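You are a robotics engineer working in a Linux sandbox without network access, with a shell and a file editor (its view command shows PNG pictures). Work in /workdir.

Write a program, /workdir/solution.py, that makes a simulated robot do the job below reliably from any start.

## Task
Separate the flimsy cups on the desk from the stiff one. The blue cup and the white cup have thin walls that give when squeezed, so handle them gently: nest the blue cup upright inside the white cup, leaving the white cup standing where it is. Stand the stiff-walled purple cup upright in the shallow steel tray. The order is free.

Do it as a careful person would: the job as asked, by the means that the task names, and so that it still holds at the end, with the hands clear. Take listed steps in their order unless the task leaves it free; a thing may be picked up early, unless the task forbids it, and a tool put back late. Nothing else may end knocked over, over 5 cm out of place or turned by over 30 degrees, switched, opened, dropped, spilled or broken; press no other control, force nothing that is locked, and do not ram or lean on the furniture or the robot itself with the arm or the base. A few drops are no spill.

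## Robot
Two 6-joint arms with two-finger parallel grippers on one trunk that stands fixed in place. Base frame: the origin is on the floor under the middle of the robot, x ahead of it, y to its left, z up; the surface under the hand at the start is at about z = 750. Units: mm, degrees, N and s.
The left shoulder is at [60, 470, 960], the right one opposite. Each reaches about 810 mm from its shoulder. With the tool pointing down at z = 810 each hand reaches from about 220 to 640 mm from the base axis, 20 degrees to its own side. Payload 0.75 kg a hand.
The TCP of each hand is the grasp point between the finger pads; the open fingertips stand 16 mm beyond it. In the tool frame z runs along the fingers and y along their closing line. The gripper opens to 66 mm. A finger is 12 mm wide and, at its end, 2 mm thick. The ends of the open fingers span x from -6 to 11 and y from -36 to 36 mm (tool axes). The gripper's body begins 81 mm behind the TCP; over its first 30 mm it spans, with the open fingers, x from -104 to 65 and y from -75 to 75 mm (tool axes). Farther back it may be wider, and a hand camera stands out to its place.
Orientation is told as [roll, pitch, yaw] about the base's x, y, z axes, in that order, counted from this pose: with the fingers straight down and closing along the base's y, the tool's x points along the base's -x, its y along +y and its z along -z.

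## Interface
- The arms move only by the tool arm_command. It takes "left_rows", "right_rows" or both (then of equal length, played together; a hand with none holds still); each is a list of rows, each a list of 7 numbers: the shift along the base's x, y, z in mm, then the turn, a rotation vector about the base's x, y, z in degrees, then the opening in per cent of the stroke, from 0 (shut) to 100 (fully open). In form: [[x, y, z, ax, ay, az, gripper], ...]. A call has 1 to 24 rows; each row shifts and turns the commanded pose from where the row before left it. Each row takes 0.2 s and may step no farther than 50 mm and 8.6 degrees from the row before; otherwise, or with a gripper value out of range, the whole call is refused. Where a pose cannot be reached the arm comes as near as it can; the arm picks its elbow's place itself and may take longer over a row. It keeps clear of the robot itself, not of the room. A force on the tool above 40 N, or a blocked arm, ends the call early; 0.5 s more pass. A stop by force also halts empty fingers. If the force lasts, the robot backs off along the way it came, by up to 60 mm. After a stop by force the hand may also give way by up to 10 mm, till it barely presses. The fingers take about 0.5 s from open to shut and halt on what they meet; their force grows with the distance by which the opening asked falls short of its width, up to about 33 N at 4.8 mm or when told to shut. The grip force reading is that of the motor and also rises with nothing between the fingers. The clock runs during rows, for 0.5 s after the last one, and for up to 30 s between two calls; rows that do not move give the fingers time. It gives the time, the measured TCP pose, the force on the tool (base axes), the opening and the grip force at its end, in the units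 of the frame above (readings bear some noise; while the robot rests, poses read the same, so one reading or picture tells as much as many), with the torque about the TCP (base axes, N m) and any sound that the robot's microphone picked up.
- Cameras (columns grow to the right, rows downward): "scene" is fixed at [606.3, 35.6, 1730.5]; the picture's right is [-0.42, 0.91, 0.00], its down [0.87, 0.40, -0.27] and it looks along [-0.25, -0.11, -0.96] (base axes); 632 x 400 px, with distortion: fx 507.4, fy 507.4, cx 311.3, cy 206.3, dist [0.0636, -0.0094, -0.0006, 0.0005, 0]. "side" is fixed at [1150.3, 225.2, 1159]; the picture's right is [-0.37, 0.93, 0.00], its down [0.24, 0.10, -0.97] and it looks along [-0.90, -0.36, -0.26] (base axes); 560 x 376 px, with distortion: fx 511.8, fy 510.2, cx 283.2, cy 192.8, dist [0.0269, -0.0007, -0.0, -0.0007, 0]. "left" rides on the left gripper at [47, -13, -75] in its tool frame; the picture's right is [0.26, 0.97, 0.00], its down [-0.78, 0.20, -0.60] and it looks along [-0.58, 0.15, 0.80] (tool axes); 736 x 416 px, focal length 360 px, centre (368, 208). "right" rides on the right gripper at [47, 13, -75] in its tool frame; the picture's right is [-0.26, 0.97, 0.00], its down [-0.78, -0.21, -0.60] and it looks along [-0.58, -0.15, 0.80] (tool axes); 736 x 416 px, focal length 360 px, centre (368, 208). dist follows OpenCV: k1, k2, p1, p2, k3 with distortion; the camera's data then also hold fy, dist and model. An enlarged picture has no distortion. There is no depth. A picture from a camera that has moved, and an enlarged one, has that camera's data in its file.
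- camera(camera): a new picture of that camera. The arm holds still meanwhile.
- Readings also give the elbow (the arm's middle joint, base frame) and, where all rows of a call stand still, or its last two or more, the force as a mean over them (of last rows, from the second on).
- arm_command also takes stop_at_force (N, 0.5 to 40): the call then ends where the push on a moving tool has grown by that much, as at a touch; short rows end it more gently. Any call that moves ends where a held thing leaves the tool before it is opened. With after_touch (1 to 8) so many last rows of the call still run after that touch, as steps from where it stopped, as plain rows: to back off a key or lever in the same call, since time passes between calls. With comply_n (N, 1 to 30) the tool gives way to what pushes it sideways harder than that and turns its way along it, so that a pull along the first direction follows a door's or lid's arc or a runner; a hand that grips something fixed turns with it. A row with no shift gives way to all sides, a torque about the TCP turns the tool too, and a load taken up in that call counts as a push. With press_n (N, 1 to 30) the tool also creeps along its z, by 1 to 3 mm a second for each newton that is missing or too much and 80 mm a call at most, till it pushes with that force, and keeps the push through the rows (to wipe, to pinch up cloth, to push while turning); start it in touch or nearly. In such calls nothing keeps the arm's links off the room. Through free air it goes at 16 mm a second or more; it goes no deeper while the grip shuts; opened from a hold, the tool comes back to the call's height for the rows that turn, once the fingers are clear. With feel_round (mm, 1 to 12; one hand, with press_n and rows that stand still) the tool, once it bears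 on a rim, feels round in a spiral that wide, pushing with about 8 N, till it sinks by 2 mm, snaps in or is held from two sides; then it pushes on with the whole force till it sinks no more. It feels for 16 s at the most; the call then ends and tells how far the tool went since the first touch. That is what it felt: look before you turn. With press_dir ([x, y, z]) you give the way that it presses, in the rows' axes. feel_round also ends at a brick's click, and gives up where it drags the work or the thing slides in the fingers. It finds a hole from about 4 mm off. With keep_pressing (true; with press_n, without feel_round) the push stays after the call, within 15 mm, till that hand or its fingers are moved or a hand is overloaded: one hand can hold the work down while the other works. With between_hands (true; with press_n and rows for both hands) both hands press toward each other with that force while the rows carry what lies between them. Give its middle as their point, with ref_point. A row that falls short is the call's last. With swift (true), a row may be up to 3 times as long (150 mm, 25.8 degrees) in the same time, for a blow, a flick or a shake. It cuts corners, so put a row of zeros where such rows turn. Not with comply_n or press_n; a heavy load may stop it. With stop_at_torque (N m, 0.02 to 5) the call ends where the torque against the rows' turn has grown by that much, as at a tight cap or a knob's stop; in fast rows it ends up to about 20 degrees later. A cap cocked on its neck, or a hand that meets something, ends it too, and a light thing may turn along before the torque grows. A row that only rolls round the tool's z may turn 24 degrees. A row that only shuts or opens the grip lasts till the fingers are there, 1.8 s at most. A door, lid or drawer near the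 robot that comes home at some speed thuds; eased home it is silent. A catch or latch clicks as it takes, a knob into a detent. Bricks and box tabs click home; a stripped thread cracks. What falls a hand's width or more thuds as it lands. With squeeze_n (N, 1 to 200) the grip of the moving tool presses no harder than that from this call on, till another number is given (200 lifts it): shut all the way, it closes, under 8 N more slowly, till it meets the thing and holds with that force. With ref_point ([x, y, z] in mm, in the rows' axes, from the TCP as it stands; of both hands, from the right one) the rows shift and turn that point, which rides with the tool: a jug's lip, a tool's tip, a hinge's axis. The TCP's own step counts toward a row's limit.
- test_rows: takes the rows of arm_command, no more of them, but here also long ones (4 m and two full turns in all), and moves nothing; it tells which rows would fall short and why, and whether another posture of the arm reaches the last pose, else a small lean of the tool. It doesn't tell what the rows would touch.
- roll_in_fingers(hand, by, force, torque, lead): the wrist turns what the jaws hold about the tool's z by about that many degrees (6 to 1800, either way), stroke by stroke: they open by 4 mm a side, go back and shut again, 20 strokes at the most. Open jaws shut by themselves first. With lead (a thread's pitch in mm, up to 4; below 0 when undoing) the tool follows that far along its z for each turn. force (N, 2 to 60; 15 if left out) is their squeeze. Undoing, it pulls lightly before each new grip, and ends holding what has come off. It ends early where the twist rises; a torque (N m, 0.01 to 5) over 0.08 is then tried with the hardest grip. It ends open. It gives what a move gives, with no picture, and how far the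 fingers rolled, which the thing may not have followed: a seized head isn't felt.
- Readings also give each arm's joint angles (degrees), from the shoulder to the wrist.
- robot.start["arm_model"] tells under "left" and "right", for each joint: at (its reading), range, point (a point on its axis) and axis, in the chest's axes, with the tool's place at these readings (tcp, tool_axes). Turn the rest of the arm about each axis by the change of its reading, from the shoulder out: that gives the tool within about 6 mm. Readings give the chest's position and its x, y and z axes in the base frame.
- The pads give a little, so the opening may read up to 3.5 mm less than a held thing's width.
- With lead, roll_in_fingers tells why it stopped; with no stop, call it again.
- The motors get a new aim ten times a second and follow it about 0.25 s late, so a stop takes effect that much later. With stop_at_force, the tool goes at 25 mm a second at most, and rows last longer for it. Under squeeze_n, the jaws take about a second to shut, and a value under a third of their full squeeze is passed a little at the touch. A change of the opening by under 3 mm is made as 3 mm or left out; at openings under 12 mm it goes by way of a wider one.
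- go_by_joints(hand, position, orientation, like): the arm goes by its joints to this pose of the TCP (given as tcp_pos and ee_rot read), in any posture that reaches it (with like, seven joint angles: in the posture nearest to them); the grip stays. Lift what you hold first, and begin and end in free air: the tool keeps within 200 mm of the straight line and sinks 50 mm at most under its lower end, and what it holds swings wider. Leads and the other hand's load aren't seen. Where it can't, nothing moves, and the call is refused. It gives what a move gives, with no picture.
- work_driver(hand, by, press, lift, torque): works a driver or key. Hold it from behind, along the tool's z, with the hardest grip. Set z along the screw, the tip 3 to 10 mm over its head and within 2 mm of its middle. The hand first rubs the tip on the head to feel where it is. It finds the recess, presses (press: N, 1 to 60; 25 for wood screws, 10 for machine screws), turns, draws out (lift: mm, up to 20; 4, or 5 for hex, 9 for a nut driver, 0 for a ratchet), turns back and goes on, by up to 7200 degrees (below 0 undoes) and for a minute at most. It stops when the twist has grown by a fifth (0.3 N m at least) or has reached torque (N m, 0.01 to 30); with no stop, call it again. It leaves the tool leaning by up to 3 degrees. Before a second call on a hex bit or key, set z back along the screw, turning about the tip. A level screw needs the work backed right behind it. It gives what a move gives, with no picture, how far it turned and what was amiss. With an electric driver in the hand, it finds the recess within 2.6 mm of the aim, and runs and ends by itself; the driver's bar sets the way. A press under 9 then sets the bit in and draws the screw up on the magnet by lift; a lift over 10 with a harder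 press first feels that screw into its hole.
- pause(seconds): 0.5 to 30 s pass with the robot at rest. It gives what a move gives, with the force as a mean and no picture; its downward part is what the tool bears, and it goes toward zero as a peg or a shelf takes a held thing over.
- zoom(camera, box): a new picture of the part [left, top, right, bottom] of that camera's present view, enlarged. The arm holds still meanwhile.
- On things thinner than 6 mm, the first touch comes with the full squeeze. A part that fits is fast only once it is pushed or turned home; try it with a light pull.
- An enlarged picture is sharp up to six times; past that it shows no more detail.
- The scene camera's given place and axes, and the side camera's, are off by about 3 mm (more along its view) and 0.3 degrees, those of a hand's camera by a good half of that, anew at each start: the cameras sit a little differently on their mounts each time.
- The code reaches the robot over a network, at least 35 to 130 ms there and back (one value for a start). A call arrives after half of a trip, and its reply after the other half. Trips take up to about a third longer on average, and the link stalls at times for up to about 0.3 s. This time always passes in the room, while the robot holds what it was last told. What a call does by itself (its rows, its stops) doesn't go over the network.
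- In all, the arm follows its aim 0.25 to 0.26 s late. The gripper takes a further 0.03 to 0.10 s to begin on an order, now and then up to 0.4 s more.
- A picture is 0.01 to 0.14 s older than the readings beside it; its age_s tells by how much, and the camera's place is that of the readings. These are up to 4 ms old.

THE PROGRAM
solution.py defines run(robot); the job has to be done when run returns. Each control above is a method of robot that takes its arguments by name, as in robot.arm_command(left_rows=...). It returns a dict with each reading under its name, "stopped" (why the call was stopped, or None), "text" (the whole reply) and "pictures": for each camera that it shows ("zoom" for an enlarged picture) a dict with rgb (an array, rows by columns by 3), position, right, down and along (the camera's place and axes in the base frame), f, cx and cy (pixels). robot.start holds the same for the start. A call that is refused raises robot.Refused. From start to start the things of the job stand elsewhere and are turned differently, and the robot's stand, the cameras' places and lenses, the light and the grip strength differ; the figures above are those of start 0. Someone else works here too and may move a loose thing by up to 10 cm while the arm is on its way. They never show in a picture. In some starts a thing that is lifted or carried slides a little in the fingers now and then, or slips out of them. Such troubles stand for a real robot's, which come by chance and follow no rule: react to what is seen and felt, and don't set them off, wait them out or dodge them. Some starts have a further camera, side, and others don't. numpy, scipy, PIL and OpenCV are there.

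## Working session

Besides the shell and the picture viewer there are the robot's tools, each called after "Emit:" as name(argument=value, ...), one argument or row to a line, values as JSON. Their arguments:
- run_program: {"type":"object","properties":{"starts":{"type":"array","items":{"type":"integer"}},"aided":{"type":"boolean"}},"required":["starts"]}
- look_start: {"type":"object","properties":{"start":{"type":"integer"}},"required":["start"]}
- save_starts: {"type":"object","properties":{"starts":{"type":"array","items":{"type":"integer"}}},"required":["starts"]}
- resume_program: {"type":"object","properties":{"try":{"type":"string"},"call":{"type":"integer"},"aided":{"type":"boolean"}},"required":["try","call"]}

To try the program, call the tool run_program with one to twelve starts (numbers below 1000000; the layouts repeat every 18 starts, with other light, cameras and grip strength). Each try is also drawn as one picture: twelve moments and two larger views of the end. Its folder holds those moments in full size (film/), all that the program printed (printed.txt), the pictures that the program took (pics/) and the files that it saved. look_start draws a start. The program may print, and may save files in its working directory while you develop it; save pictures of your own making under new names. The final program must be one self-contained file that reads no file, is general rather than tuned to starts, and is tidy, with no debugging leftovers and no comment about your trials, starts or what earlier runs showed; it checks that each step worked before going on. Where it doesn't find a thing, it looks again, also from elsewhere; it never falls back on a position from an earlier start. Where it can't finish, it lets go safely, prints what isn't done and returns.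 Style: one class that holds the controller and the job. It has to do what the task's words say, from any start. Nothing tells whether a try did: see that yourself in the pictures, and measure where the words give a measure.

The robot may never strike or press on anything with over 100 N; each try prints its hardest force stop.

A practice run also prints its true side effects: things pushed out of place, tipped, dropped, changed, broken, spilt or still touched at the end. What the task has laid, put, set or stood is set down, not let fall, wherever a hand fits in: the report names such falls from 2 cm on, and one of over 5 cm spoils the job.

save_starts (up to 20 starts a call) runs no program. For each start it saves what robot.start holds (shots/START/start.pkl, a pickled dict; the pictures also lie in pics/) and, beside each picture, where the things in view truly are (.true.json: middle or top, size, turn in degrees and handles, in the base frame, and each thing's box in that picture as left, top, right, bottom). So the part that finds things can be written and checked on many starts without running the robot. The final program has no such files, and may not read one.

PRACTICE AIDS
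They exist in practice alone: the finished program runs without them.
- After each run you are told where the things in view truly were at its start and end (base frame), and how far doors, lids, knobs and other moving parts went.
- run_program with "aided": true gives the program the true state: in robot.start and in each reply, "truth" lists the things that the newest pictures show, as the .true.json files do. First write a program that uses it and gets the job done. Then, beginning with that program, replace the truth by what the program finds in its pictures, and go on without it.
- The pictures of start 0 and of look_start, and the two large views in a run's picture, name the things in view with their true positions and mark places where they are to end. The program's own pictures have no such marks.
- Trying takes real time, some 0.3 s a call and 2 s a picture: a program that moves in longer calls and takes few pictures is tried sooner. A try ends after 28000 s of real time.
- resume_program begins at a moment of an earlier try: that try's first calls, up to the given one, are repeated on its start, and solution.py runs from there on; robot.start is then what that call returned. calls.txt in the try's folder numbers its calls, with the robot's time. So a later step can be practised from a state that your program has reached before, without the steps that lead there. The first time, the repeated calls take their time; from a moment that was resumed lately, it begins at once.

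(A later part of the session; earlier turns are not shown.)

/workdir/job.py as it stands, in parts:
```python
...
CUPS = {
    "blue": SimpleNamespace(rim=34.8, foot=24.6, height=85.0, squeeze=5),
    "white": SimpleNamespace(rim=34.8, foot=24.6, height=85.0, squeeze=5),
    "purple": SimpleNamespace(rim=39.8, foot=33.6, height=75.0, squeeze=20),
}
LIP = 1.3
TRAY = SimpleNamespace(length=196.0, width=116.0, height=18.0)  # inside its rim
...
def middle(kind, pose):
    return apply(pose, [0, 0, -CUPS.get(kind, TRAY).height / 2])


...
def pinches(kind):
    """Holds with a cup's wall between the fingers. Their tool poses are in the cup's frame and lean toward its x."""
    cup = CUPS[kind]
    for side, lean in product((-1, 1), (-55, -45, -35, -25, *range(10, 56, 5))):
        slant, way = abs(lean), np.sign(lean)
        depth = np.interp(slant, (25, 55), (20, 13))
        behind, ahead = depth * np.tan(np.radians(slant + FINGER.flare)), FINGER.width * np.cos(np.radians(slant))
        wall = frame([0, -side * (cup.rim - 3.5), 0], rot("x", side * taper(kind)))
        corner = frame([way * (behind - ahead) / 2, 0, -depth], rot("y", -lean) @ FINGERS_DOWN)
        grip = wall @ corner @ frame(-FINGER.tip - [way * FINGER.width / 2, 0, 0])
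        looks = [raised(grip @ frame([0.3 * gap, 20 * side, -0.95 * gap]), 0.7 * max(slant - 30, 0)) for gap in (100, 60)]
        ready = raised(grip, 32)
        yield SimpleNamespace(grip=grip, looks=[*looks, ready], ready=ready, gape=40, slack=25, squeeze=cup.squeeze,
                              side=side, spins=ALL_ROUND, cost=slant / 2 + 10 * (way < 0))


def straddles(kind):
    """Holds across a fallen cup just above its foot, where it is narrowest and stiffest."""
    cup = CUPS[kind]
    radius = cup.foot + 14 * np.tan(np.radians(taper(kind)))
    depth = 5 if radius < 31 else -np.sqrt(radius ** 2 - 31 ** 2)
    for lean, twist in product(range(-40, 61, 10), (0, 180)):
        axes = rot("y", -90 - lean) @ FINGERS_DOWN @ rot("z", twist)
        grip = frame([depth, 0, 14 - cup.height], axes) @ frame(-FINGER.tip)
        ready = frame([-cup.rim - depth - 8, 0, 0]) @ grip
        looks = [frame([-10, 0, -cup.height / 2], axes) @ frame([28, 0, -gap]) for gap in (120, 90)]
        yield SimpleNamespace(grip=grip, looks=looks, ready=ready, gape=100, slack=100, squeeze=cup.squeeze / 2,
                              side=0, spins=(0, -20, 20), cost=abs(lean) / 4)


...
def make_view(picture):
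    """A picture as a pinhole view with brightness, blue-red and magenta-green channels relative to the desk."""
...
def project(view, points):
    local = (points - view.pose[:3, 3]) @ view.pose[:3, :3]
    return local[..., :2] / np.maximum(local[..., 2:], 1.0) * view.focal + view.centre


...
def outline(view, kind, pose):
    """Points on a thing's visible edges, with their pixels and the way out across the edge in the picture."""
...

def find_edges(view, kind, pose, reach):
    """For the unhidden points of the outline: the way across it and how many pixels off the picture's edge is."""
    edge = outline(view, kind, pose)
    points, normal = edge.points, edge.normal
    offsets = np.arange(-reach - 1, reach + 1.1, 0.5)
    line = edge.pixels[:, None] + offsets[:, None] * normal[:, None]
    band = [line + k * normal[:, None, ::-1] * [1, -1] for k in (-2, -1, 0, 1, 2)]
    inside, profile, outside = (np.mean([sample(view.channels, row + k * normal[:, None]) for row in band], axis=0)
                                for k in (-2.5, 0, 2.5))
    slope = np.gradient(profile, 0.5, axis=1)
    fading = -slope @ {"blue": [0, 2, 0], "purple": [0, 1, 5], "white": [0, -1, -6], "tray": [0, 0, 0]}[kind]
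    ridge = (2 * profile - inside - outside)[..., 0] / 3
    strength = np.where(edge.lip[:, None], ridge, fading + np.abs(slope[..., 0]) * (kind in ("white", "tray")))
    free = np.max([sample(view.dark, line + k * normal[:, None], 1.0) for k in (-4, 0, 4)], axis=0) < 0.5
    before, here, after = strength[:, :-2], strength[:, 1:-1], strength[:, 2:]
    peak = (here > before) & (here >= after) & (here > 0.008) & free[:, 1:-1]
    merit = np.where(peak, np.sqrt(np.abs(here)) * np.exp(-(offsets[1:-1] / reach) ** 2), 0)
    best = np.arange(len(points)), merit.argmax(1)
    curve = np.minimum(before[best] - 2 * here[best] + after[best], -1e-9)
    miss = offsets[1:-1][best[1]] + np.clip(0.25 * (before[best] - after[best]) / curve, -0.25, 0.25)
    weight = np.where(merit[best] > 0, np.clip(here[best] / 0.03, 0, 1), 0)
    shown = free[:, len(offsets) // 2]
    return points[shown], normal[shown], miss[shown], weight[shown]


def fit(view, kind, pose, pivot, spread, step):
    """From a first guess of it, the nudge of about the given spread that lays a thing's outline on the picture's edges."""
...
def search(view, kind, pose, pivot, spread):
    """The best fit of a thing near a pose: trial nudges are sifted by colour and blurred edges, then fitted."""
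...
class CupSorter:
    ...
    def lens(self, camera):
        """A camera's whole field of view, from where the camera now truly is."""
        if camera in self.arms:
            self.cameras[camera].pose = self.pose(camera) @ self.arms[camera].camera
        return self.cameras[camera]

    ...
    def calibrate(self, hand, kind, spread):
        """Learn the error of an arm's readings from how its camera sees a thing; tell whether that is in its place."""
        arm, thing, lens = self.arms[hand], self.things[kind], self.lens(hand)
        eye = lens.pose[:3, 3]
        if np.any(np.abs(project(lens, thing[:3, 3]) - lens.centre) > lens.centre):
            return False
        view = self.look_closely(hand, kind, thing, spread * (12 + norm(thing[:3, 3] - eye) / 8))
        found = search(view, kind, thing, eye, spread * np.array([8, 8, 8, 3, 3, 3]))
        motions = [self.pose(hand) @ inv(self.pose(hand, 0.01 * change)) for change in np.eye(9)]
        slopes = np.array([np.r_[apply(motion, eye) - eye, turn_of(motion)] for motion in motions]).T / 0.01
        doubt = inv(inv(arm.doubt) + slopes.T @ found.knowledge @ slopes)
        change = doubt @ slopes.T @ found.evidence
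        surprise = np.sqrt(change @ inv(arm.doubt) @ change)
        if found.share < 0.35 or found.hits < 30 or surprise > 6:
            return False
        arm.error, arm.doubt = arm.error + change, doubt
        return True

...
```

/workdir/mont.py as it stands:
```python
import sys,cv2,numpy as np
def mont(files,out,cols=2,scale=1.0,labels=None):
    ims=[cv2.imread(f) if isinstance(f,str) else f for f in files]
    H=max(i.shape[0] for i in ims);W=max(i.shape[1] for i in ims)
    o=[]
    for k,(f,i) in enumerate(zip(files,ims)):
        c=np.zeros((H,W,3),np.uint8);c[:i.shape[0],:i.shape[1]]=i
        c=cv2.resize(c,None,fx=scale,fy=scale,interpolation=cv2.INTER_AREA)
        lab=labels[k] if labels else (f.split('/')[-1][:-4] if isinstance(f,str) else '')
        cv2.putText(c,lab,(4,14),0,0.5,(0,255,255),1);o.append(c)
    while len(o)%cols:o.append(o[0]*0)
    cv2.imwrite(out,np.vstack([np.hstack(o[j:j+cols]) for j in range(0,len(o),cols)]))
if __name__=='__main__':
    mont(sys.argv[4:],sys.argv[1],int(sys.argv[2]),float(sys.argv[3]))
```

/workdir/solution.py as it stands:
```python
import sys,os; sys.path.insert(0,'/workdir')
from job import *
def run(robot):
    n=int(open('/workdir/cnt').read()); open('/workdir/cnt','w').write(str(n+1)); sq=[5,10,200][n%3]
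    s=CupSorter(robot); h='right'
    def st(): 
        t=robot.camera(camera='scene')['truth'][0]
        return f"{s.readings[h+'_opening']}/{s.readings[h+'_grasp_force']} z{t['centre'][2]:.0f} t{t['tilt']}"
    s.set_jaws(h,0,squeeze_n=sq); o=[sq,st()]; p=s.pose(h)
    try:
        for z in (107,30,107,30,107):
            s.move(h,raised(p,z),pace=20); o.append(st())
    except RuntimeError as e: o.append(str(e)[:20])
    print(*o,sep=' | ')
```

```bash
cd /workdir && sed -n 660,1000p job.py
```

```text
    def others(self, kind):
        return {name: pose for name, pose in self.things.items() if name != kind}

    def missing(self):
        return [kind for kind in NAMES if kind not in self.things]

    def survey(self):
        """Find all things anew: from above, then with the arms out of the way elsewhere, then with each hand's camera."""
        white, self.things = self.things.get("white"), {}
        for yaw in (None, 50):
            if yaw is not None and self.missing():
                for hand in SHOULDER:
                    self.park(hand, yaw)
            if "white" in self.missing() and not self.find("scene", "white") and white is not None:
                self.find_nest(white)
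            for kind in self.missing():
                self.find("scene", kind)
        for hand in SHOULDER:
            if self.missing():
                self.look_around(hand)

    def look_around(self, hand):
        """Sweep a hand's camera over the desk, from the middle outward, for what the scene camera does not show."""
        self.park(OTHER[hand])
        for yaw, twist in ((50, 0), (35, 0), (25, 10), (20, 30)):
            if self.missing():
                self.swing(hand, tool_pose(hand, np.array([INWARD[hand] * yaw, -10, 95, 0, 80, INWARD[hand] * twist])))
                self.get_bearings(hand)
            for kind in self.missing():
                self.find(hand, kind)
        self.park(hand)

    def get_bearings(self, hand):
        """Learn where a hand's camera is from the things in its view."""
        landmarks = [kind for kind in ("blue", "purple", "white", "tray")
                     if kind in self.things and tilt(self.things[kind]) < 5]
        if any(self.calibrate(hand, kind, 1.0) for kind in landmarks):
            for kind in landmarks:
                self.calibrate(hand, kind, 0.35)

    def watch(self, plan, spread):
        """The pose of a held cup, as the other hand's camera and the scene camera show it; notes how it is held."""
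        kind, guess = plan.kind, self.pose(plan.hand) @ inv(plan.grip)
        looks = (self.inspect(OTHER[plan.hand], kind, guess, width * HELD) for width in (spread, 2.0))
        aslant = next((found for found in looks if found.share > 0.5), None)
        above = self.inspect("scene", kind, *((aslant.pose, HELD / 3) if aslant else (guess, HELD)))
        self.check_hold(plan)
        if not aslant and above.share < 0.5:
            raise RuntimeError(f"the {NAMES[kind]} is not seen in the fingers")
        cup = (aslant or above).pose
        if aslant and above.share > 0.5:
            step = np.linalg.solve(aslant.knowledge + above.knowledge + np.diag(HELD ** -2), above.evidence)
            cup = nudge(step, middle(kind, cup)) @ cup
        plan.grip = inv(cup) @ self.pose(plan.hand)
        return cup

    def sight_on(self, hand, base):
        """Check that what a cup is to go into is still in its place, and take that place as the camera's reference."""
        if base == "desk":
            return
        noted = self.things[base]
        found = self.inspect(hand, base, noted, STANDING / 2)
        seen = levelled(found.pose, noted[2, 3], self.lens(hand).pose[:3, 3])
        if found.share < 0.35 or apart(seen, noted) > 2 * PLAY[base]:
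            raise RuntimeError(f"the {NAMES[base]} is not seen where it was")
        self.arms[hand].error[:3] -= (seen - noted)[:3, 3]

    # ------------------------------------------------------------ handling

    def holding(self, hand):
        return self.arms[hand].opening == 0 and self.readings[hand + "_opening"] > 0.8

    def check_hold(self, plan):
        if not self.holding(plan.hand):
            raise RuntimeError(f"the {NAMES[plan.kind]} is not between the fingers")

    def pick(self, plan):
        """Close in on a cup, correcting the arm's readings at each stop, and take hold of it."""
        hand, hold, arm = plan.hand, plan.hold, self.arms[plan.hand]
        first = plan.start @ hold.looks[0]
        self.swing(hand, raised(first, max(50, DESK + 190 - first[2, 3])))
        for stop, spread, within in zip(hold.looks, (1.0, 0.5, 0.3), (np.inf, np.inf, 2.5)):
            arm.opening = float(hold.gape if stop is hold.ready else 100)
            self.move(hand, plan.start @ stop, within=within)
            if not self.calibrate(hand, plan.kind, spread):
                raise RuntimeError(f"the {NAMES[plan.kind]} is not seen where it was")
        if stop is not hold.ready:
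            self.move(hand, plan.start @ hold.ready, within=2.5)
        arm.plan = plan
        self.move(hand, plan.start @ hold.grip, pace=15, within=1.5 if hold.side else np.inf)
        self.set_jaws(hand, 0, squeeze_n=hold.squeeze)
        self.check_hold(plan)
        for kind in CUPS.keys() & self.others(plan.kind).keys():
            away = (middle(plan.kind, plan.start) - middle(kind, self.things[kind])) * [1, 1, 0]
            if norm(away) < 95:  # a cup that rises straight up would catch under this neighbour's rim
                self.move(hand, frame(25 * unit(away) + 15 * UP) @ self.pose(hand), pace=10)

    def aim(self, plan, cups):
        """End a plan in the pose that is handiest for how the cup now sits in the fingers; tell if that is in reach."""
        cost, plan.end = easiest(plan.hand, cups, plan.hold.spins, self.others(plan.kind), [plan.grip])
        return cost < HARDEST_PLAN

    def carry(self, plan):
        """Bring the held cup to above the plan's end, just high enough to clear what stands on the way."""
        hand, here, goal = plan.hand, self.pose(plan.hand), plan.end @ plan.grip
        way = np.linspace(here[:2, 3], goal[:2, 3], 20)
        cups = here @ inv(plan.grip), plan.end
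        turning = max(map(tilt, cups)) > CROOKED
        tops = [top(kind, pose) for kind, pose in self.others(plan.kind).items()
                if kind in CUPS and norm(way - pose[:2, 3], axis=1).min() < (200 if turning else 135)]
        hang = max(((cup @ plan.grip) - cup)[2, 3] + rest_height(plan.kind, cup) - DESK for cup in cups)
        level = max([DESK + TRAY.height, *tops]) + hang + 22 + 5 * turning
        self.move(hand, raised(here, level - here[2, 3]), pace=20, within=5)
        self.check_hold(plan)
        if turning:
            self.swing(hand, raised(goal, level - goal[2, 3]))
        self.move(hand, raised(goal, level - goal[2, 3]), pace=25, within=4)
        self.check_hold(plan)

    def lower(self, plan, base):
        """Steer the held cup, as the other hand sees it, through the mouth of its place and down onto its seat."""
        def hold_at(height, **options):
            self.move(plan.hand, raised(plan.end, height) @ plan.grip, **options)

        def off_centre():
            return apart(cup @ frame(-CUPS[plan.kind].height * UP), plan.end)

        watcher, mouth, play = OTHER[plan.hand], MOUTH[base], PLAY[base]
        self.sight_on(watcher, base)
        cup = self.watch(plan, 1.0)
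        for _ in range(8):
            ready = off_centre() < play / 2 and tilt(cup) < 4 and cup[2, 3] < plan.end[2, 3] + mouth + 14
            if ready:
                hold_at(mouth - 8, pace=8)
            elif tilt(cup) < 6:
                hold_at(mouth + 8, pace=15, within=play / 3)
            elif self.aim(plan, [plan.end]):
                self.carry(plan)
            else:
                break
            cup = self.watch(plan, 0.5)
            if ready and off_centre() < 1.5 * play and tilt(cup) < 6:
                self.sight_on(watcher, base)
                if base == "white":
                    hold_at(16, pace=10, within=1.8)
                hold_at(1, pace=8)
                return
        raise RuntimeError(f"the {NAMES[plan.kind]} could not be lined up with its place")

    def put_back(self, plan):
        """Stand a held cup where it stood or on bare desk; lay it down if it has turned too far in the fingers."""
        for kind in self.others(plan.kind):
            self.find("scene", kind)
        spots = self.free_spots(plan.kind)
        home = [plan.start] if tilt(plan.start) < 5 and self.room(plan.kind, plan.start[:2, 3]) > 45 else []
        standing = [fallen(plan.kind, spot, 0, 0) for spot in spots]
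        lying = [fallen(plan.kind, spot, heading) for spot in spots for heading in range(0, 360, 30)]
        if any(self.aim(plan, cups) for cups in (home, standing, lying, [plan.start]) if cups):
            self.carry(plan)
            self.move(plan.hand, plan.end @ plan.grip, pace=10)

    def let_go(self, plan):
        """Open the fingers just enough and draw them back the way they came."""
        hand, hold, arm = plan.hand, plan.hold, self.arms[plan.hand]
        arm.plan = None
        self.set_jaws(hand, max(arm.opening, hold.slack))
        self.move(hand, self.pose(hand) @ inv(plan.grip) @ hold.ready @ inv(hold.grip) @ plan.grip, pace=15)

    def clear_hands(self):
        """Put down a cup that is still held, and park both arms."""
        for hand, arm in self.arms.items():
            if arm.plan:
                try:
                    self.set_jaws(hand, arm.opening)
                    if self.holding(hand):
                        self.put_back(arm.plan)
                finally:
                    self.let_go(arm.plan)
            here = self.pose(hand)
            if here[2, 3] < DESK + 170:
                self.swing(hand, raised(here, DESK + 190 - here[2, 3]))
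        for hand, arm in self.arms.items():
            arm.error, arm.doubt = np.zeros(9), np.diag(READING_ERROR ** 2)
            self.park(hand)

    # ------------------------------------------------------------ the job

    def seat(self, kind):
        """The pose in which a cup is to end."""
        return frame([*self.things[JOBS[kind]][:2, 3], DESK + SEAT[JOBS[kind]] + CUPS[kind].height])

    def seated(self, kind):
        if kind not in self.things or JOBS[kind] not in self.things:
            return False
        cup, base = self.things[kind], self.things[JOBS[kind]]
        room = np.array([TRAY.length, TRAY.width]) / 2 - CUPS[kind].foot - 3 if JOBS[kind] == "tray" else 10
        inside = np.all(np.abs(apply(inv(base), cup[:3, 3])[:2]) < room)
        return inside and tilt(cup) < 8 and abs(cup[2, 3] - self.seat(kind)[2, 3]) < 10

    def room(self, kind, spot):
        """How far a spot for a cup lies from the nearest other thing."""
        def gap(name, pose):
            if name in CUPS:
                return norm(middle(name, pose)[:2] - spot) - CUPS[name].rim
            return norm(np.maximum(np.abs(apply(inv(pose), [*spot, 0])[:2]) - [TRAY.length / 2, TRAY.width / 2], 0))

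        return min(gap(name, pose) for name, pose in self.others(kind).items())

    def free_spots(self, kind):
        """Some places with room for a cup: bare desk between the arms, the handiest first, and where it was seen."""
        def bare(spot):
            light = sample(view.channels, project(view, patch[None] + [*spot, DESK]))[..., 0]
            return self.room(kind, spot) > 70 and light.min() > max(0.5, 0.7 * light.max())

        view, own = self.look("scene"), middle(kind, self.things[kind])[:2]
        patch = np.concatenate([radius * ring(60) for radius in range(5, 60, 3)])
        reach = [pose[0, 3] for pose in self.things.values()]
        grid = product(np.arange(min(reach), max(reach), 20), range(-200, 201, 20))
        spots = sorted(filter(bare, grid), key=lambda spot: np.hypot(spot[0] - 480, 2 * spot[1]))
        return spots[:60:12] + ([own] if self.room(kind, own) > 55 else [])

    def next_carry(self, kind):
        """The first step of the easiest route to a cup's seat, and what the cup is set on or in after it.

        Where no one hold reaches both ends, the cup is stood on the desk between; a lying one may be turned before that."""
        def plan(holds, start, end):
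            return plan_carry(kind, holds, start, end, self.others(kind))

        cup, seat = self.things[kind], self.seat(kind)
        routes = [[plan(pinches, cup, seat)]]
        for spot in self.free_spots(kind) if routes[0][0].cost > 60 else []:
            stand = fallen(kind, spot, 0, 0)
            onward = plan(pinches, stand, seat)
            routes.append([plan(pinches, cup, stand), onward])
            for heading in range(60, 301, 30) if tilt(cup) > 60 else []:
                turned = fallen(kind, spot, heading)
                first = plan(straddles, cup, turned)
                if first.cost < HARDEST_PLAN:
                    routes += [[first, plan(pinches, turned, seat)], [first, plan(pinches, turned, stand), onward]]
        routes = [route for route in routes if all(step.cost < HARDEST_PLAN for step in route)]
        if not routes:
            raise RuntimeError(f"the {NAMES[kind]} or the {NAMES[JOBS[kind]]} is out of reach")
        route = min(routes, key=lambda route: sum(step.cost + 25 for step in route))
        return route[0], "desk" if len(route) > 1 else JOBS[kind]

    def transfer(self, kind, bearing):
        """Move a cup one step toward its seat while the free hand watches from about the given bearing."""
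        plan, base = self.next_carry(kind)
        watcher, upright = OTHER[plan.hand], tilt(plan.end) < 45
        if upright:
            stops = plan.start @ plan.grip, plan.start @ plan.hold.looks[0], plan.end @ plan.grip
            busy = [raised(pose, height) for pose in stops for height in (0, 100)]
            self.swing(watcher, plan_watch(watcher, self.arms[watcher].camera, plan.end[:3, 3], self.things, busy, bearing))
            self.get_bearings(watcher)
            self.sight_on(watcher, base)
        self.pick(plan)
        self.carry(plan)
        if upright:
            self.lower(plan, base)
        else:
            self.move(plan.hand, plan.end @ plan.grip, pace=10)
        self.let_go(plan)

    def run(self):
        tries, undone = dict.fromkeys(JOBS, 0), list(JOBS)
        for _ in range(len(JOBS) * TRIES + 4):
            try:
                self.clear_hands()
                self.survey()
                undone = [kind for kind in JOBS if not self.seated(kind)]
                kind = next((kind for kind in undone if tries[kind] < TRIES), None)
                if kind is None:
                    break
                tries[kind] += 1
                if {kind, JOBS[kind]}.isdisjoint(self.missing()):
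                    self.transfer(kind, (15, 45, 80)[tries[kind] % 3])
                else:
                    tries[kind] += 2
            except (RuntimeError, self.robot.Refused) as trouble:
                print(f"Starting over: {trouble}")
        for kind in undone:
            print(f"Not done: the {NAMES[kind]} is not seen upright in the {NAMES[JOBS[kind]]}.")


def run(robot):
    CupSorter(robot).run()
```

```bash
cd /workdir && cp job.py job_v4.py && python - <<'E'
s=open('job.py').read()
s=s.replace('''height=85.0, squeeze=5),
    "white": SimpleNamespace(rim=34.8, foot=24.6, height=85.0, squeeze=5),
    "purple": SimpleNamespace(rim=39.8, foot=33.6, height=75.0, squeeze=20),
}
''','''height=85.0),
    "white": SimpleNamespace(rim=34.8, foot=24.6, height=85.0),
    "purple": SimpleNamespace(rim=39.8, foot=33.6, height=75.0),
}
PINCH = {"blue": 10, "purple": 20}  # N, on the two faces of the wall, which leaves the cup round
SQUEEZE = {"blue": 2.5, "purple": 10}  # N, across the whole cup
''')
s=s.replace("slack=25, squeeze=cup.squeeze,","slack=25, squeeze=PINCH[kind],")
s=s.replace("squeeze=cup.squeeze / 2,","squeeze=SQUEEZE[kind],")
s=s.replace('''        if np.any(np.abs(project(lens, thing[:3, 3]) - lens.centre) > lens.centre):
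            return False
''','''        if not in_view(lens, kind, thing):
            return False
''')
s=s.replace('''def find_edges(view, kind, pose, reach):''','''def in_view(view, kind, pose):
    """Whether enough of a thing's outline lies inside the picture to fit it."""
    return np.all(np.abs(outline(view, kind, pose).pixels - view.centre) < view.centre, axis=1).sum() >= 35


def find_edges(view, kind, pose, reach):''')
s=s.replace("found.hits < 30 or surprise","found.hits < 25 or surprise")
open('job.py','w').write(s)
E
grep -n "squeeze" job.py; sed -i "s/^MODE=.*/MODE='blind'/" prelude.py; cp dev.py solution.py; cat res.py; ls runs | tail -12
```

```text
180:        yield SimpleNamespace(grip=grip, looks=[*looks, ready], ready=ready, gape=40, slack=25, squeeze=PINCH[kind],
194:        yield SimpleNamespace(grip=grip, looks=looks, ready=ready, gape=100, slack=100, squeeze=SQUEEZE[kind],
758:        self.set_jaws(hand, 0, squeeze_n=hold.squeeze)
import sys,re,numpy as np
for d in sys.argv[1:]:
    L=open(d+'/log.txt').read().split('\n'); T={}; first={}
    for l in L:
        for k,x,y,z,t in re.findall(r'([BWPT])\[(-?\d+), (-?\d+), (-?\d+)\]t(\d+)',l):
            T[k]=np.array([int(x),int(y),int(z),int(t)]); first.setdefault(k,T[k])
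    errs=[re.findall(r'ERR \[(.*)\]',l)[0].split() for l in L if 'WATCH blue' in l and 'ERR' in l]
    grips=[(l.split()[4],l.split()[5],re.findall(r'op \S+ (\S+)',L[i+1]+' op - -')[0]) for i,l in enumerate(L) if re.search(r'jaws . 0 ',l)]
    print(d.split('start')[1],'W moved',(T['W']-first['W'])[:2],'plans',sum('PLAN' in l for l in L),'raised',sum('transfer RAISED' in l for l in L),'err',' '.join(errs[-1]) if errs else '','grips',' '.join('/'.join(g) for g in grips[1:]))
031_start212
032_start205
032_start212
033_start400
033_start401
033_start402
033_start403
033_start404
033_start405
034_start402
035_start402
036_start402
```

Emit:
run_program(
  starts=[404,405,406,407],
  aided=true,
)

```text
start 404: the program ran to its end; ended at 164 s after 138 calls; force stops 0; side effects: none; picture: runs/037_start404/film.png
truly, at the start (base frame, mm): rinse cup middle [451.0, -209.0, 793.0], turned -42.0 degrees; rinse cup middle [675.0, -163.0, 793.0], turned -95.0 degrees; mixer cup middle [561.0, 223.0, 788.0], turned -28.0 degrees; instrument tray top [512.0, 79.0, 753.0], turned 179.0 degrees; instrument tray middle [512.0, 79.0, 759.0], turned 179.0 degrees
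truly, at the end (base frame, mm): rinse cup middle [676.0, -163.0, 825.0], turned -157.0 degrees; rinse cup middle [676.0, -163.0, 793.0], turned -93.0 degrees; mixer cup middle [511.0, 79.0, 792.0], turned 16.0 degrees; instrument tray top [512.0, 79.0, 753.0], turned 179.0 degrees
truly, parts that move: desk phone zero key slides from 0 (shut) to 2 (open) mm: -0 at the start, -0 to -0 on the way, -0 at the end; desk phone nine key slides from 0 (shut) to 2 (open) mm: -0 at the start, -0 to -0 on the way, -0 at the end; cove light switch turns from -9 (shut) to 9 (open) degrees: 9 at the start, 9 to 9 on the way, 9 at the end; wall spot switch turns from -9 (shut) to 9 (open) degrees: 9 at the start, 9 to 9 on the way, 9 at the end

start 405: the program ran to its end; ended at 155 s after 131 calls; force stops 0; side effects: none; picture: runs/037_start405/film.png
truly, at the start (base frame, mm): rinse cup middle [560.0, 18.0, 793.0], turned 7.0 degrees; rinse cup middle [576.0, 162.0, 793.0], turned 3.0 degrees; mixer cup middle [412.0, 391.0, 788.0], turned -175.0 degrees; instrument tray top [351.0, 142.0, 753.0], turned 85.0 degrees; safety glasses middle [508.0, -632.0, 770.0], turned 113.0 degrees; sweet jar middle [592.0, 724.0, 936.0], turned -87.0 degrees; treatment plan sheet middle [587.0, -363.0, 750.0], its own corners [[464.0, -497.0, 750.0], [673.0, -523.0, 751.0], [709.0, -229.0, 751.0], [501.0, -203.0, 750.0]], 100% lying open; handset middle [680.0, 527.0, 808.0], turned -66.0 degrees
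truly, at the end (base frame, mm): rinse cup middle [575.0, 162.0, 826.0], turned 4.0 degrees; rinse cup middle [575.0, 162.0, 793.0], turned 3.0 degrees; mixer cup middle [352.0, 142.0, 792.0], turned 151.0 degrees; instrument tray top [351.0, 142.0, 753.0], turned 85.0 degrees; instrument tray middle [351.0, 142.0, 759.0], turned 85.0 degrees
truly, parts that move: desk phone zero key slides from 0 (shut) to 2 (open) mm: -0 at the start, -0 to -0 on the way, -0 at the end; desk phone nine key slides from 0 (shut) to 2 (open) mm: -0 at the start, -0 to -0 on the way, -0 at the end; cove light switch turns from -9 (shut) to 9 (open) degrees: 9 at the start, 9 to 9 on the way, 9 at the end; wall spot switch turns from -9 (shut) to 9 (open) degrees: 9 at the start, 9 to 9 on the way, 9 at the end

start 406: the program ran to its end; ended at 203 s after 186 calls; force stops 0; side effects: none; picture: runs/037_start406/film.png
truly, at the start (base frame, mm): rinse cup middle [599.0, -180.0, 793.0], turned -79.0 degrees; rinse cup middle [611.0, -73.0, 793.0], turned 109.0 degrees; mixer cup middle [571.0, 81.0, 788.0], turned 33.0 degrees; instrument tray top [413.0, -37.0, 753.0], turned 106.0 degrees; instrument tray middle [413.0, -37.0, 759.0], turned 106.0 degrees
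truly, at the end (base frame, mm): rinse cup middle [610.0, -74.0, 825.0], turned -115.0 degrees; rinse cup middle [611.0, -74.0, 793.0], turned 109.0 degrees; mixer cup middle [412.0, -39.0, 792.0], turned 8.0 degrees; instrument tray top [413.0, -37.0, 753.0], turned 106.0 degrees
truly, parts that move: desk phone zero key slides from 0 (shut) to 2 (open) mm: -0 at the start, -0 to -0 on the way, -0 at the end; desk phone nine key slides from 0 (shut) to 2 (open) mm: -0 at the start, -0 to -0 on the way, -0 at the end
Starting over: the purple cup is not seen where it was

start 407: the program ran to its end; ended at 134 s after 122 calls; force stops 0; side effects: none; picture: runs/037_start407/film.png
truly, at the start (base frame, mm): rinse cup middle [684.0, -175.0, 793.0], turned -109.0 degrees; rinse cup middle [431.0, -122.0, 793.0], turned 157.0 degrees; mixer cup middle [606.0, 145.0, 788.0], turned -47.0 degrees; instrument tray top [380.0, 82.0, 753.0], turned -90.0 degrees; instrument tray middle [380.0, 82.0, 759.0], turned -90.0 degrees; treatment plan sheet middle [593.0, -405.0, 750.0], its own corners [[470.0, -538.0, 750.0], [678.0, -566.0, 751.0], [717.0, -272.0, 751.0], [509.0, -244.0, 750.0]], 100% lying open
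truly, at the end (base frame, mm): rinse cup middle [430.0, -122.0, 826.0], turned -60.0 degrees; rinse cup middle [431.0, -122.0, 793.0], turned 157.0 degrees; mixer cup middle [379.0, 81.0, 792.0], turned -82.0 degrees; instrument tray top [380.0, 82.0, 753.0], turned -90.0 degrees
truly, parts that move: desk phone zero key slides from 0 (shut) to 2 (open) mm: -0 at the start, -0 to -0 on the way, -0 at the end; desk phone nine key slides from 0 (shut) to 2 (open) mm: -0 at the start, -0 to -0 on the way, -0 at the end
```

```bash
cd /workdir && for s in 404 405 406 407; do echo == $s; grep -E "DROPPED|find (left|right)|PLAN|RAISED|STOP" runs/037_start$s/log.txt | cut -c1-170; done; grep -n -B14 "transfer RAISED" runs/037_start406/log.txt | cut -c1-200; python res.py runs/037*
```

```text
== 404
   0.0 DROPPED blind tray
  19.4 find left tray True (array([505. ,  71.8, 759. ]), 0)
  25.2 PLAN purple tray left side -1 lean 11 cost 8 [555.8 213.6 787.5] [0. 0. 1.] -> [505.   71.8 790.5] [0. 0. 1.]
  82.7 find left tray True (array([502. ,  75.3, 759. ]), 0)
  88.1 PLAN blue white right side 1 lean 40 cost 29 [ 447.2 -217.5  792.6] [ 0. -0.  1.] -> [ 671.  -170.9  825.5] [0. 0. 1.]
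 159.2 find left tray True (array([501.7,  74.9, 759. ]), 0)
== 405
   0.0 DROPPED blind blue
  20.5 find left blue True (array([564.4,   7.8, 792.5]), 0)
  25.5 PLAN purple tray left side -1 lean 11 cost 6 [414.7 381.4 787.5] [-0.  0.  1.] -> [353.2 133.1 790.5] [0. 0. 1.]
  89.1 find left blue True (array([565.7,   8.4, 792.5]), 0)
  94.5 PLAN blue white left side -1 lean 36 cost 23 [565.7   8.4 792.5] [-0.  0.  1.] -> [578.5 153.7 825.5] [0. 0. 1.]
== 406
   0.0 DROPPED blind white
  20.0 find left white True (array([604.1, -77.6, 792.6]), 0)
  25.9 PLAN purple tray left side -1 lean 25 cost 13 [564.1  76.8 787.5] [0. 0. 1.] -> [406.3 -41.6 790.5] [0. 0. 1.]
  96.6 find left white True (array([603.3, -76.5, 792.6]), 0)
 101.8 PLAN purple tray right side 1 lean 21 cost 11 [401.7 -52.6 797. ] [0.2 0.3 0.9] -> [406.3 -41.6 790.5] [0. 0. 1.]
 113.1 transfer RAISED the purple cup is not seen where it was 
 142.6 find left white True (array([603.7, -77.4, 792.5]), 0)
 147.8 PLAN blue white right side 1 lean 36 cost 25 [ 591.8 -184.1  792.5] [0. 0. 1.] -> [603.7 -77.3 825.5] [0. 0. 1.]
== 407
   0.0 DROPPED blind purple
  19.5 find left purple True (array([601.9, 140.4, 787.5]), 0)
  25.5 PLAN purple tray left side -1 lean 21 cost 12 [601.9 140.4 787.5] [0. 0. 1.] -> [378.   76.1 790.5] [0. 0. 1.]
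  72.1 PLAN blue white right side 1 lean 40 cost 27 [ 682.1 -180.8  792.6] [-0.  0.  1.] -> [ 429.1 -127.9  825.5] [0. 0. 1.]
110- 105.2 swing c95 l [ 310.2  264.5 1055.7] err [-2.8  1.  -5.9] q [-23 -19 116 -28  68  60] op 65.9 0.1 
111- 105.2   f39 c96 blue step [ 3.7 -6.3 -1.5 -0.   0.6 -0. ] hits 150 share 0.95 mid [ 592.1 -190.6  788.1] tilt 0.6 
112- 105.2   cal l ('blue', 1.0) True [-1.2 -4.3  3.5 -1.7  0.4 -0.7  4.1  1.9  0.7]
113- 105.2   f40 c97 blue step [ 1.3 -2.1  1.2  0.1  0.2  0.1] hits 144 share 0.92 mid [ 592.8 -185.2  791.7] tilt 0.2 
114- 105.2   cal l ('blue', 0.35) True [-1.9 -4.2  3.2 -1.6  0.4 -0.6  4.1  1.8  0.9]
115- 105.2   f41 c98 white step [-2.2  2.8  1.4  0.  -0.2 -0. ] hits 88 share 0.97 mid [602.  -73.6 794.8] tilt 0.3 
116- 105.2   cal l ('white', 0.35) True [-2.  -5.   3.3 -1.6  0.3 -0.4  4.   1.8  0.8]
117- 105.2   f42 c99 tray step [-0.2 -0.4  0.6  0.2  0.2  0. ] hits 78 share 0.81 mid [405. -41. 758.] tilt 0.3 
118- 105.2   cal l ('tray', 0.35) True [-0.9 -5.4  3.  -1.7  0.4 -0.5  4.   1.8  0.7]
119- 105.2   f43 c100 tray step [-0.3 -0.6 -1.2  0.   0.  -0. ] hits 78 share 0.81 mid [406.  -42.3 757.8] tilt 0.0 
120- 111.7 swing c101 r [384.8 -63.9 976.8] err [ -2.3  -0.6 -10. ] q [54 35 57 -6 89 21] op 65.9 0.1 
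121- 113.1 move c102 r [384.8 -63.9 926.8] err [-0.2  3.   2.9] q [54 36 62 -6 82 22] op 65.9 0.1 
122- 113.1   f44 c103 purple step [-15.5 -31.8 -23.9  14.2  -4.9  -7.4] hits 84 share 0.65 mid [408.  -45.8 789.5] tilt 6.7 
123- 113.1   cal r ('purple', 1.0) False [0. 0. 0. 0. 0. 0. 0. 0. 0.]
124: 113.1 transfer RAISED the purple cup is not seen where it was 
404 W moved [1 0] plans 2 raised 0 err 0.3 0.2 0.6 grips 6.1/10.6/11.0
405 W moved [-1  0] plans 2 raised 0 err -0.2 -0.6 1.4 grips 3.6/10.9/10.6
406 W moved [ 0 -1] plans 3 raised 1 err 0.1 1.4 1.5 grips 5.2/11.4/11.2
407 W moved [0 0] plans 2 raised 0 err 0.5 0.5 1.2 grips 4.3/10.2/10.5
```

```bash
cd /workdir && sed -n 72,108p runs/037_start406/log.txt | cut -c1-200
```

```text
  65.0   WATCH purple [406.7 -42.6 798.4] 0.3 grip [-4.4 30.7 -2.1] true [ 0. -1. 38.] ERR [0.3 0.  1.4]
  65.0   f26 c63 tray step [ 0.8  0.5 -0.8  0.   0.  -0.2] hits 80 share 0.83 mid [407.1 -41.1 758.2] tilt 0.0 
  67.5 move c64 l [430.7 -22.5 826.9] err [-0.4 -1.   0.3] q [-51  47  63  -5  47   7] op 3.0 19.9 P[412, -39, 792]t0y8 
  68.8 jaws l 25 16.3 0.0 
  70.4 move c66 l [430.4 -22.6 858.3] err [-2.   1.9 -7. ] q [-51  45  62  -5  51   7] op 16.3 0.0 
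  70.4 TRANSFER ok purple
  71.9 swing c67 l [428.4 -20.6 940. ] err [2.3 0.8 1.3] q [-51  41  52  -4  65   6] op 16.3 0.1 
  76.7 swing c68 l [ 271.8  392.9 1093.8] err [ 2.9  2.6 17.5] q [-19 -26 105   0  98   0] op 65.9 0.1 
  80.7 swing c69 r [ 271.8 -392.9 1093.8] err [-0.8  0.2  1.9] q [ 20 -25 108   0  97   0] op 65.9 0.1 
  80.7 find scene white False 
  80.7   f27 c71 blue step [-3.6  6.8 -0.7 -0.   0.   0. ] hits 23 share 0.00 mid [600.5 -70.7 824.8] tilt 0.0 
  80.7   f28 c73 tray step [-6.5 -0.5 -6.8  0.  -0.   2.1] hits 83 share 0.97 mid [404.9 -42.8 752.2] tilt 0.0 
  80.7 find scene tray True (array([406.3, -41.6, 759. ]), 0)
  80.7   f29 c75 blue step [-3.2 -7.2 -8.6 -0.1  0.   0. ] hits 134 share 0.90 mid [ 591.8 -187.2  783.9] tilt 0.1 
  80.7 find scene blue True (array([ 591.8, -184.1,  792.5]), 0)
  80.7 find scene white False 
  80.7   f30 c78 purple step [ -1.2 -11.1  -3.8   0.   -0.    0. ] hits 72 share 0.49 mid [403.8 -46.1 783.7] tilt 0.0 
  80.7   f31 c79 purple step [-14.6  -1.9   0.4  -0.   -0.    0. ] hits 20 share 0.00 mid [435.4  -1.9 787.9] tilt 0.0 
  80.7   f32 c80 purple step [-0.3 -1.8 -2.9 -0.  -0.   0. ] hits 31 share 0.26 mid [397.2 -43.1 784.6] tilt 180.0 
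  80.7   f33 c81 purple step [-0.1  0.4 -1.5 -1.  -0.5  0.3] hits 93 share 0.71 mid [401.3 -53.  795.2] tilt 20.7 
  80.7 find scene purple True (array([401.7, -52.6, 797. ]), 21)
  88.6 swing c82 l [ 204.9  297.4 1093.8] err [-0.9  3.1 -2.6] q [-50 -25 108   0  97  -1] op 65.9 0.1 
  91.4 swing c83 r [ 204.9 -297.4 1093.8] err [ 0.2 -2.4  2.4] q [ 50 -26 108   0  97   0] op 65.9 0.0 
  91.4 find scene white False 
  91.4   f34 c85 blue step [-3.6  6.9 -0.5 -0.   0.   0. ] hits 23 share 0.00 mid [600.5 -70.7 825. ] tilt 0.0 
  91.4 find scene white False 
  94.8 swing c87 r [ 271.8 -392.9 1093.8] err [ 2.4  3.3 -0.9] q [ 20 -24 108   0  97   0] op 65.9 0.0 
  96.6 swing c88 l [ 289.9  196.1 1098.8] err [-3.9 -1.3 -6.1] q [-50 -10  96   0  80   0] op 65.9 0.0 
  96.6   f35 c89 blue step [ 3.6 -2.1 -5.9 -4.   1.8  2.2] hits 148 share 0.95 mid [ 600.9 -196.8  805. ] tilt 4.5 
  96.6   cal l ('blue', 1.0) True [ 0.1 -1.   1.3 -0.8 -0.1 -0.4  3.3  2.3  2.3]
  96.6   f36 c90 blue step [-1.7  2.3  0.2 -0.1  0.2  0.2] hits 144 share 0.92 mid [ 590.4 -181.4  792.6] tilt 0.3 
  96.6   cal l ('blue', 0.35) True [-0.4 -1.9  2.3 -1.4  0.1 -0.4  3.7  2.1  1.4]
  96.6   f37 c91 tray step [-2.3  2.8  0.7  0.5 -0.2 -0.2] hits 55 share 0.75 mid [404.4 -35.8 757.8] tilt 0.6 
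  96.6   cal l ('tray', 0.35) True [ 0.3 -5.2  3.  -1.9  0.6 -0.6  3.9  2.   0.5]
  96.6   f38 c93 white step [ 3.3 -1.5  1.5 -0.1 -0.1  0. ] hits 132 share 0.85 mid [603.3 -76.5 794. ] tilt 0.1 
  96.6 find left white True (array([603.3, -76.5, 792.6]), 0)
 101.8 swing c94 l [ 271.8  392.9 1093.8] err [1.1 1.6 5.3] q [-16 -27 109  -4  94   1] op 65.9 0.1 
```

```bash
cd /workdir && python mont.py m1.png 2 1.0 runs/037_start406/f30_purple.jpg runs/037_start406/f33_purple.jpg && python - <<'E'
import pickle,cv2
r=pickle.load(open('/workdir/runs/037_start406/log.pkl','rb'))[30]
im=cv2.imdecode(r['pic']['rgb'],1)[:,:,::-1]
cv2.imwrite('/workdir/m2.png',cv2.resize(im,None,fx=1.5,fy=1.5))
E
```

```text
(no output)
```

View /workdir/m1.png

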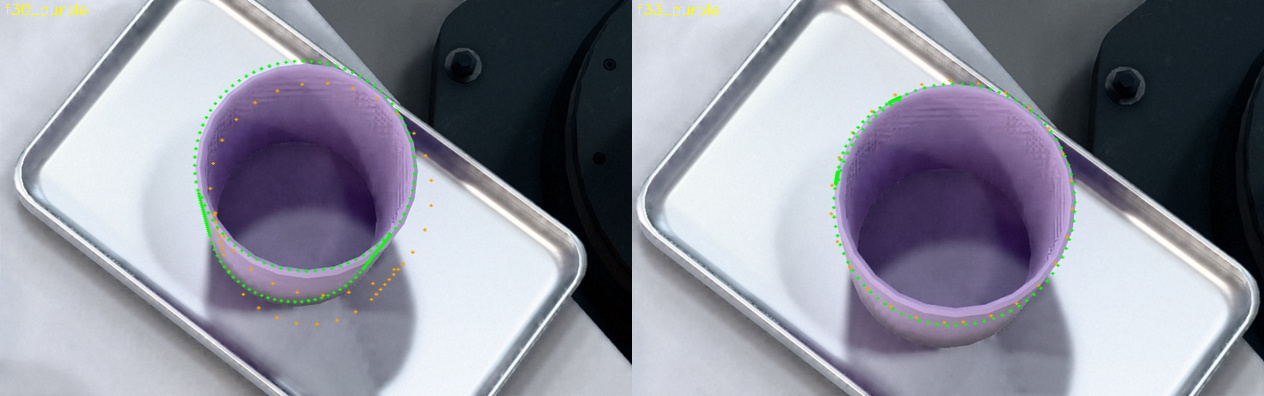

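View /workdir/m2.png

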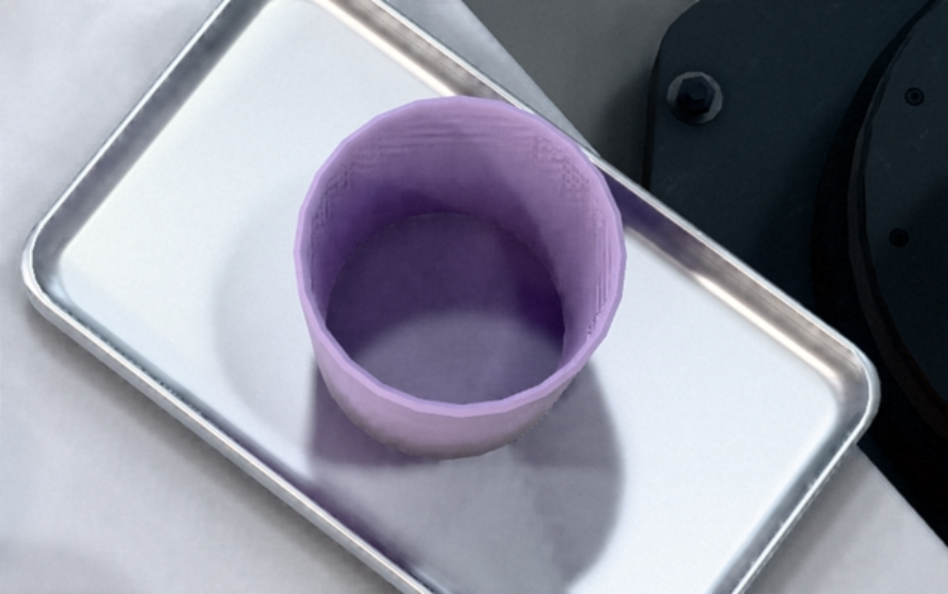

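```bash
cd /workdir && cat > t5.py <<'E'
import pickle,cv2,sys,time
from job import *
import job
np.set_printoptions(precision=1,suppress=True,linewidth=200)
r=pickle.load(open('runs/037_start406/log.pkl','rb'))[30]
pic=dict(r['pic']); pic['rgb']=cv2.imdecode(pic['rgb'],1)
v=make_view(pic); v.pose=r['vpose']
ft=job.fit
def fit2(*a):
    f=ft(*a); print('   ',a[-1],'->',f.step,round(f.hits),round(f.share,2)); return f
job.fit=fit2
f=search(v,r['kind'],r['pose'],r['pivot'],r['spread']); print(f.share,middle('purple',f.pose))
g=search(v,r['kind'],f.pose,middle('purple',f.pose),r['spread']/3); print(g.share,middle('purple',g.pose))
cv2.imwrite('m2.png',np.hstack([(v.masks['purple']+1)*127, np.clip(128+600*v.channels[...,2],0,255)]))
E
python t5.py
```

```text
    [0. 0. 0. 0. 0. 0.] -> [-0.1 -0.   2.7  0.  -0.  -0. ] 26 0.18
    [ -1.8 -10.1   0.5   0.    0.    3.7] -> [ -1.2 -11.1  -4.   -0.   -0.    0. ] 71 0.48
    [ -1.3 -10.4  -1.5   0.1   0.1   4.8] -> [ -1.3 -11.1  -4.1   0.   -0.    0. ] 72 0.49
    [-0.8 -9.9  2.3  0.   0.   3.9] -> [-0.4 -9.4 -1.6 -0.  -0.   0. ] 68 0.46
    [ -2.  -10.6  -1.5   0.1   0.1   4.7] -> [ -1.2 -11.1  -3.9  -0.   -0.    0. ] 70 0.47
    [ -3.  -10.7  -3.1  -0.   -0.   -2.8] -> [ -1.2 -11.1  -3.8   0.   -0.    0. ] 68 0.46
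    [ -3.3 -10.8  -3.1  -0.   -0.   -2.8] -> [ -1.2 -11.1  -3.9   0.   -0.    0. ] 70 0.47
    [ -3.3 -10.9  -3.4  -0.   -0.   -3.1] -> [ -1.2 -11.1  -4.    0.   -0.    0. ] 71 0.48
    [ -3.5 -11.   -4.6   0.1   0.   -2.9] -> [ -1.2 -11.1  -3.8   0.   -0.    0. ] 72 0.49
0.486086354937052 [403.8 -46.1 783.7]
    [0. 0. 0. 0. 0. 0.] -> [ 0.8  1.9  2.1 -0.  -0.  -0. ] 101 0.69
    [-1.   0.2 -0.3 -0.  -0.   0.5] -> [ 0.8  1.9  2.1 -0.  -0.  -0. ] 102 0.69
    [-0.9  0.3 -0.1 -0.  -0.   0.5] -> [ 0.8  1.9  2.1 -0.  -0.  -0. ] 102 0.69
    [-1.   0.3  0.6  0.   0.   0.6] -> [ 0.8  1.9  2.1 -0.  -0.  -0. ] 101 0.69
    [-1.1  0.1 -0.6  0.   0.   0.5] -> [ 0.8  1.8  2.  -0.  -0.  -0. ] 102 0.69
    [-1.1  0.2 -0.3  0.   0.  -0.5] -> [ 0.8  1.9  2.  -0.  -0.  -0. ] 102 0.69
    [-1.1  0.2 -0.1  0.   0.  -0.4] -> [ 0.8  1.9  2.1 -0.  -0.  -0. ] 102 0.69
    [-1.   0.2  0.   0.   0.  -0.4] -> [ 0.8  1.9  2.1 -0.  -0.  -0. ] 102 0.69
    [-1.   0.2 -0.4  0.   0.  -0.8] -> [ 0.8  1.9  2.1 -0.  -0.  -0. ] 101 0.69
0.6878752770187619 [404.6 -44.2 785.7][ WARN:0@1.121] global loadsave.cpp:1063 imwrite_ Unsupported depth image for selected encoder is fallbacked to CV_8U.
```

View /workdir/m2.png

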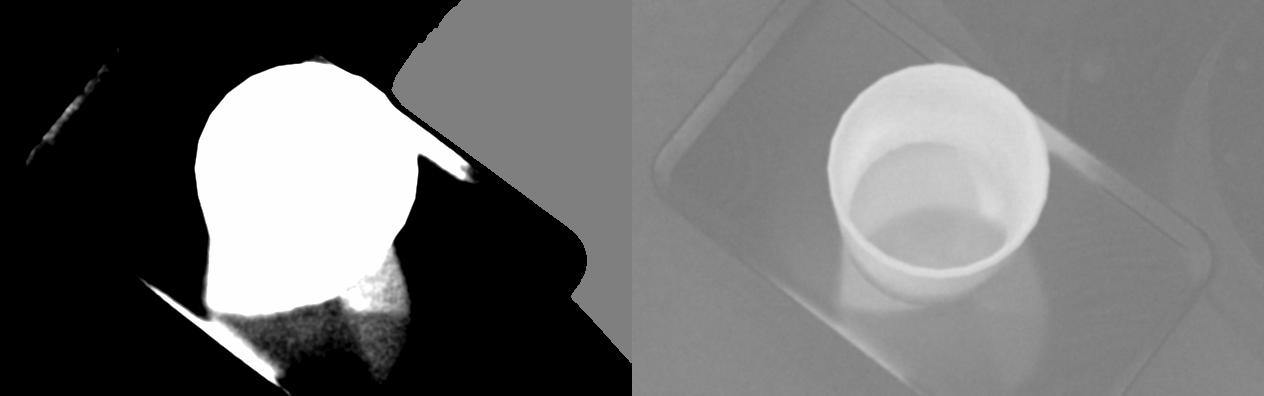

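```bash
cd /workdir && cat > t5.py <<'E'
import pickle,cv2,sys,time
from job import *
import job
np.set_printoptions(precision=2,suppress=True,linewidth=200)
r=pickle.load(open('runs/037_start406/log.pkl','rb'))[30]
pic=dict(r['pic']); pic['rgb']=cv2.imdecode(pic['rgb'],1)
v=make_view(pic); v.pose=r['vpose']
fe=job.find_edges
def fe2(v,k,p,reach):
    o=fe(v,k,p,reach); print('   ',reach,middle(k,p),project(v,p[:3,3]),len(o[0]),round(o[3].sum()),round((o[3]*(abs(o[2])<1.2)).sum()),round((o[3]*(abs(o[2])<2)).sum()),np.median(o[2]).round(2)); return o
job.find_edges=fe2
f=fit(v,'purple',r['pose'],r['pivot'],r['spread'],np.array([-3.3,-10.8,-3.1,0,0,0])); print(f.step)
f=fit(v,'purple',r['pose'],r['pivot'],r['spread'],f.step); print(f.step)
f=fit(v,'purple',r['pose'],r['pivot'],r['spread'],f.step); print(f.step)
print(v.focal, v.pose)
E
python t5.py
```

```text
    12 [401.7 -45.8 784.4] [309.44 161.83] 145 145 35 50 0.37
    8 [401.52 -47.06 776.01] [306.5  165.97] 148 148 57 90 -0.24
    6 [401.86 -47.13 775.66] [305.65 166.2 ] 149 147 62 104 0.03
    4 [402.31 -46.95 776.51] [305.19 166.32] 149 143 78 111 0.06
    3 [402.74 -46.68 777.91] [304.82 166.39] 149 130 82 105 -0.47
    3 [403.2  -46.43 779.88] [304.45 166.13] 148 127 74 97 -0.54
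    2 [403.32 -46.43 780.65] [304.29 165.77] 148 111 69 92 -0.68
    2 [403.63 -46.22 782.52] [304.19 165.33] 148 104 70 89 -0.92
[ -1.22 -11.1   -3.91  -0.    -0.     0.  ]
    12 [403.78 -46.1  783.59] [304.23 165.05] 148 147 64 75 -0.41
    8 [402.48 -46.71 777.99] [305.62 166.53] 148 147 57 109 -0.26
    6 [402.49 -46.76 777.56] [305.42 166.45] 149 147 73 109 0.05
    4 [402.65 -46.69 777.71] [305.06 166.5 ] 149 140 80 110 0.13
    3 [402.91 -46.54 778.49] [304.79 166.53] 149 132 79 107 -0.52
    3 [403.21 -46.38 779.84] [304.53 166.34] 148 128 74 99 -0.63
    2 [403.29 -46.43 780.46] [304.31 165.88] 148 113 72 94 -0.75
    2 [403.6  -46.25 782.37] [304.18 165.33] 148 102 70 89 -0.99
[ -1.23 -11.1   -3.94  -0.    -0.     0.  ]
    12 [403.77 -46.1  783.56] [304.23 165.05] 148 147 61 75 -0.4
    8 [402.48 -46.71 777.99] [305.62 166.53] 148 147 57 109 -0.27
    6 [402.49 -46.76 777.53] [305.43 166.45] 149 147 71 108 0.05
    4 [402.65 -46.69 777.71] [305.05 166.51] 149 142 77 107 0.11
    3 [402.89 -46.57 778.39] [304.76 166.5 ] 149 131 78 105 -0.56
    3 [403.19 -46.43 779.72] [304.46 166.26] 148 128 75 100 -0.56
    2 [403.32 -46.41 780.69] [304.31 165.79] 148 113 69 93 -0.69
    2 [403.61 -46.24 782.46] [304.18 165.31] 148 102 71 87 -0.92
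[ -1.2  -11.06  -3.8    0.01  -0.01   0.  ]
[2455.6 2455.6] [[  -0.81    0.56   -0.17  589.2 ]
 [   0.59    0.77   -0.24  118.5 ]
 [  -0.     -0.3    -0.95 1676.3 ]
 [   0.      0.      0.      1.  ]]
```

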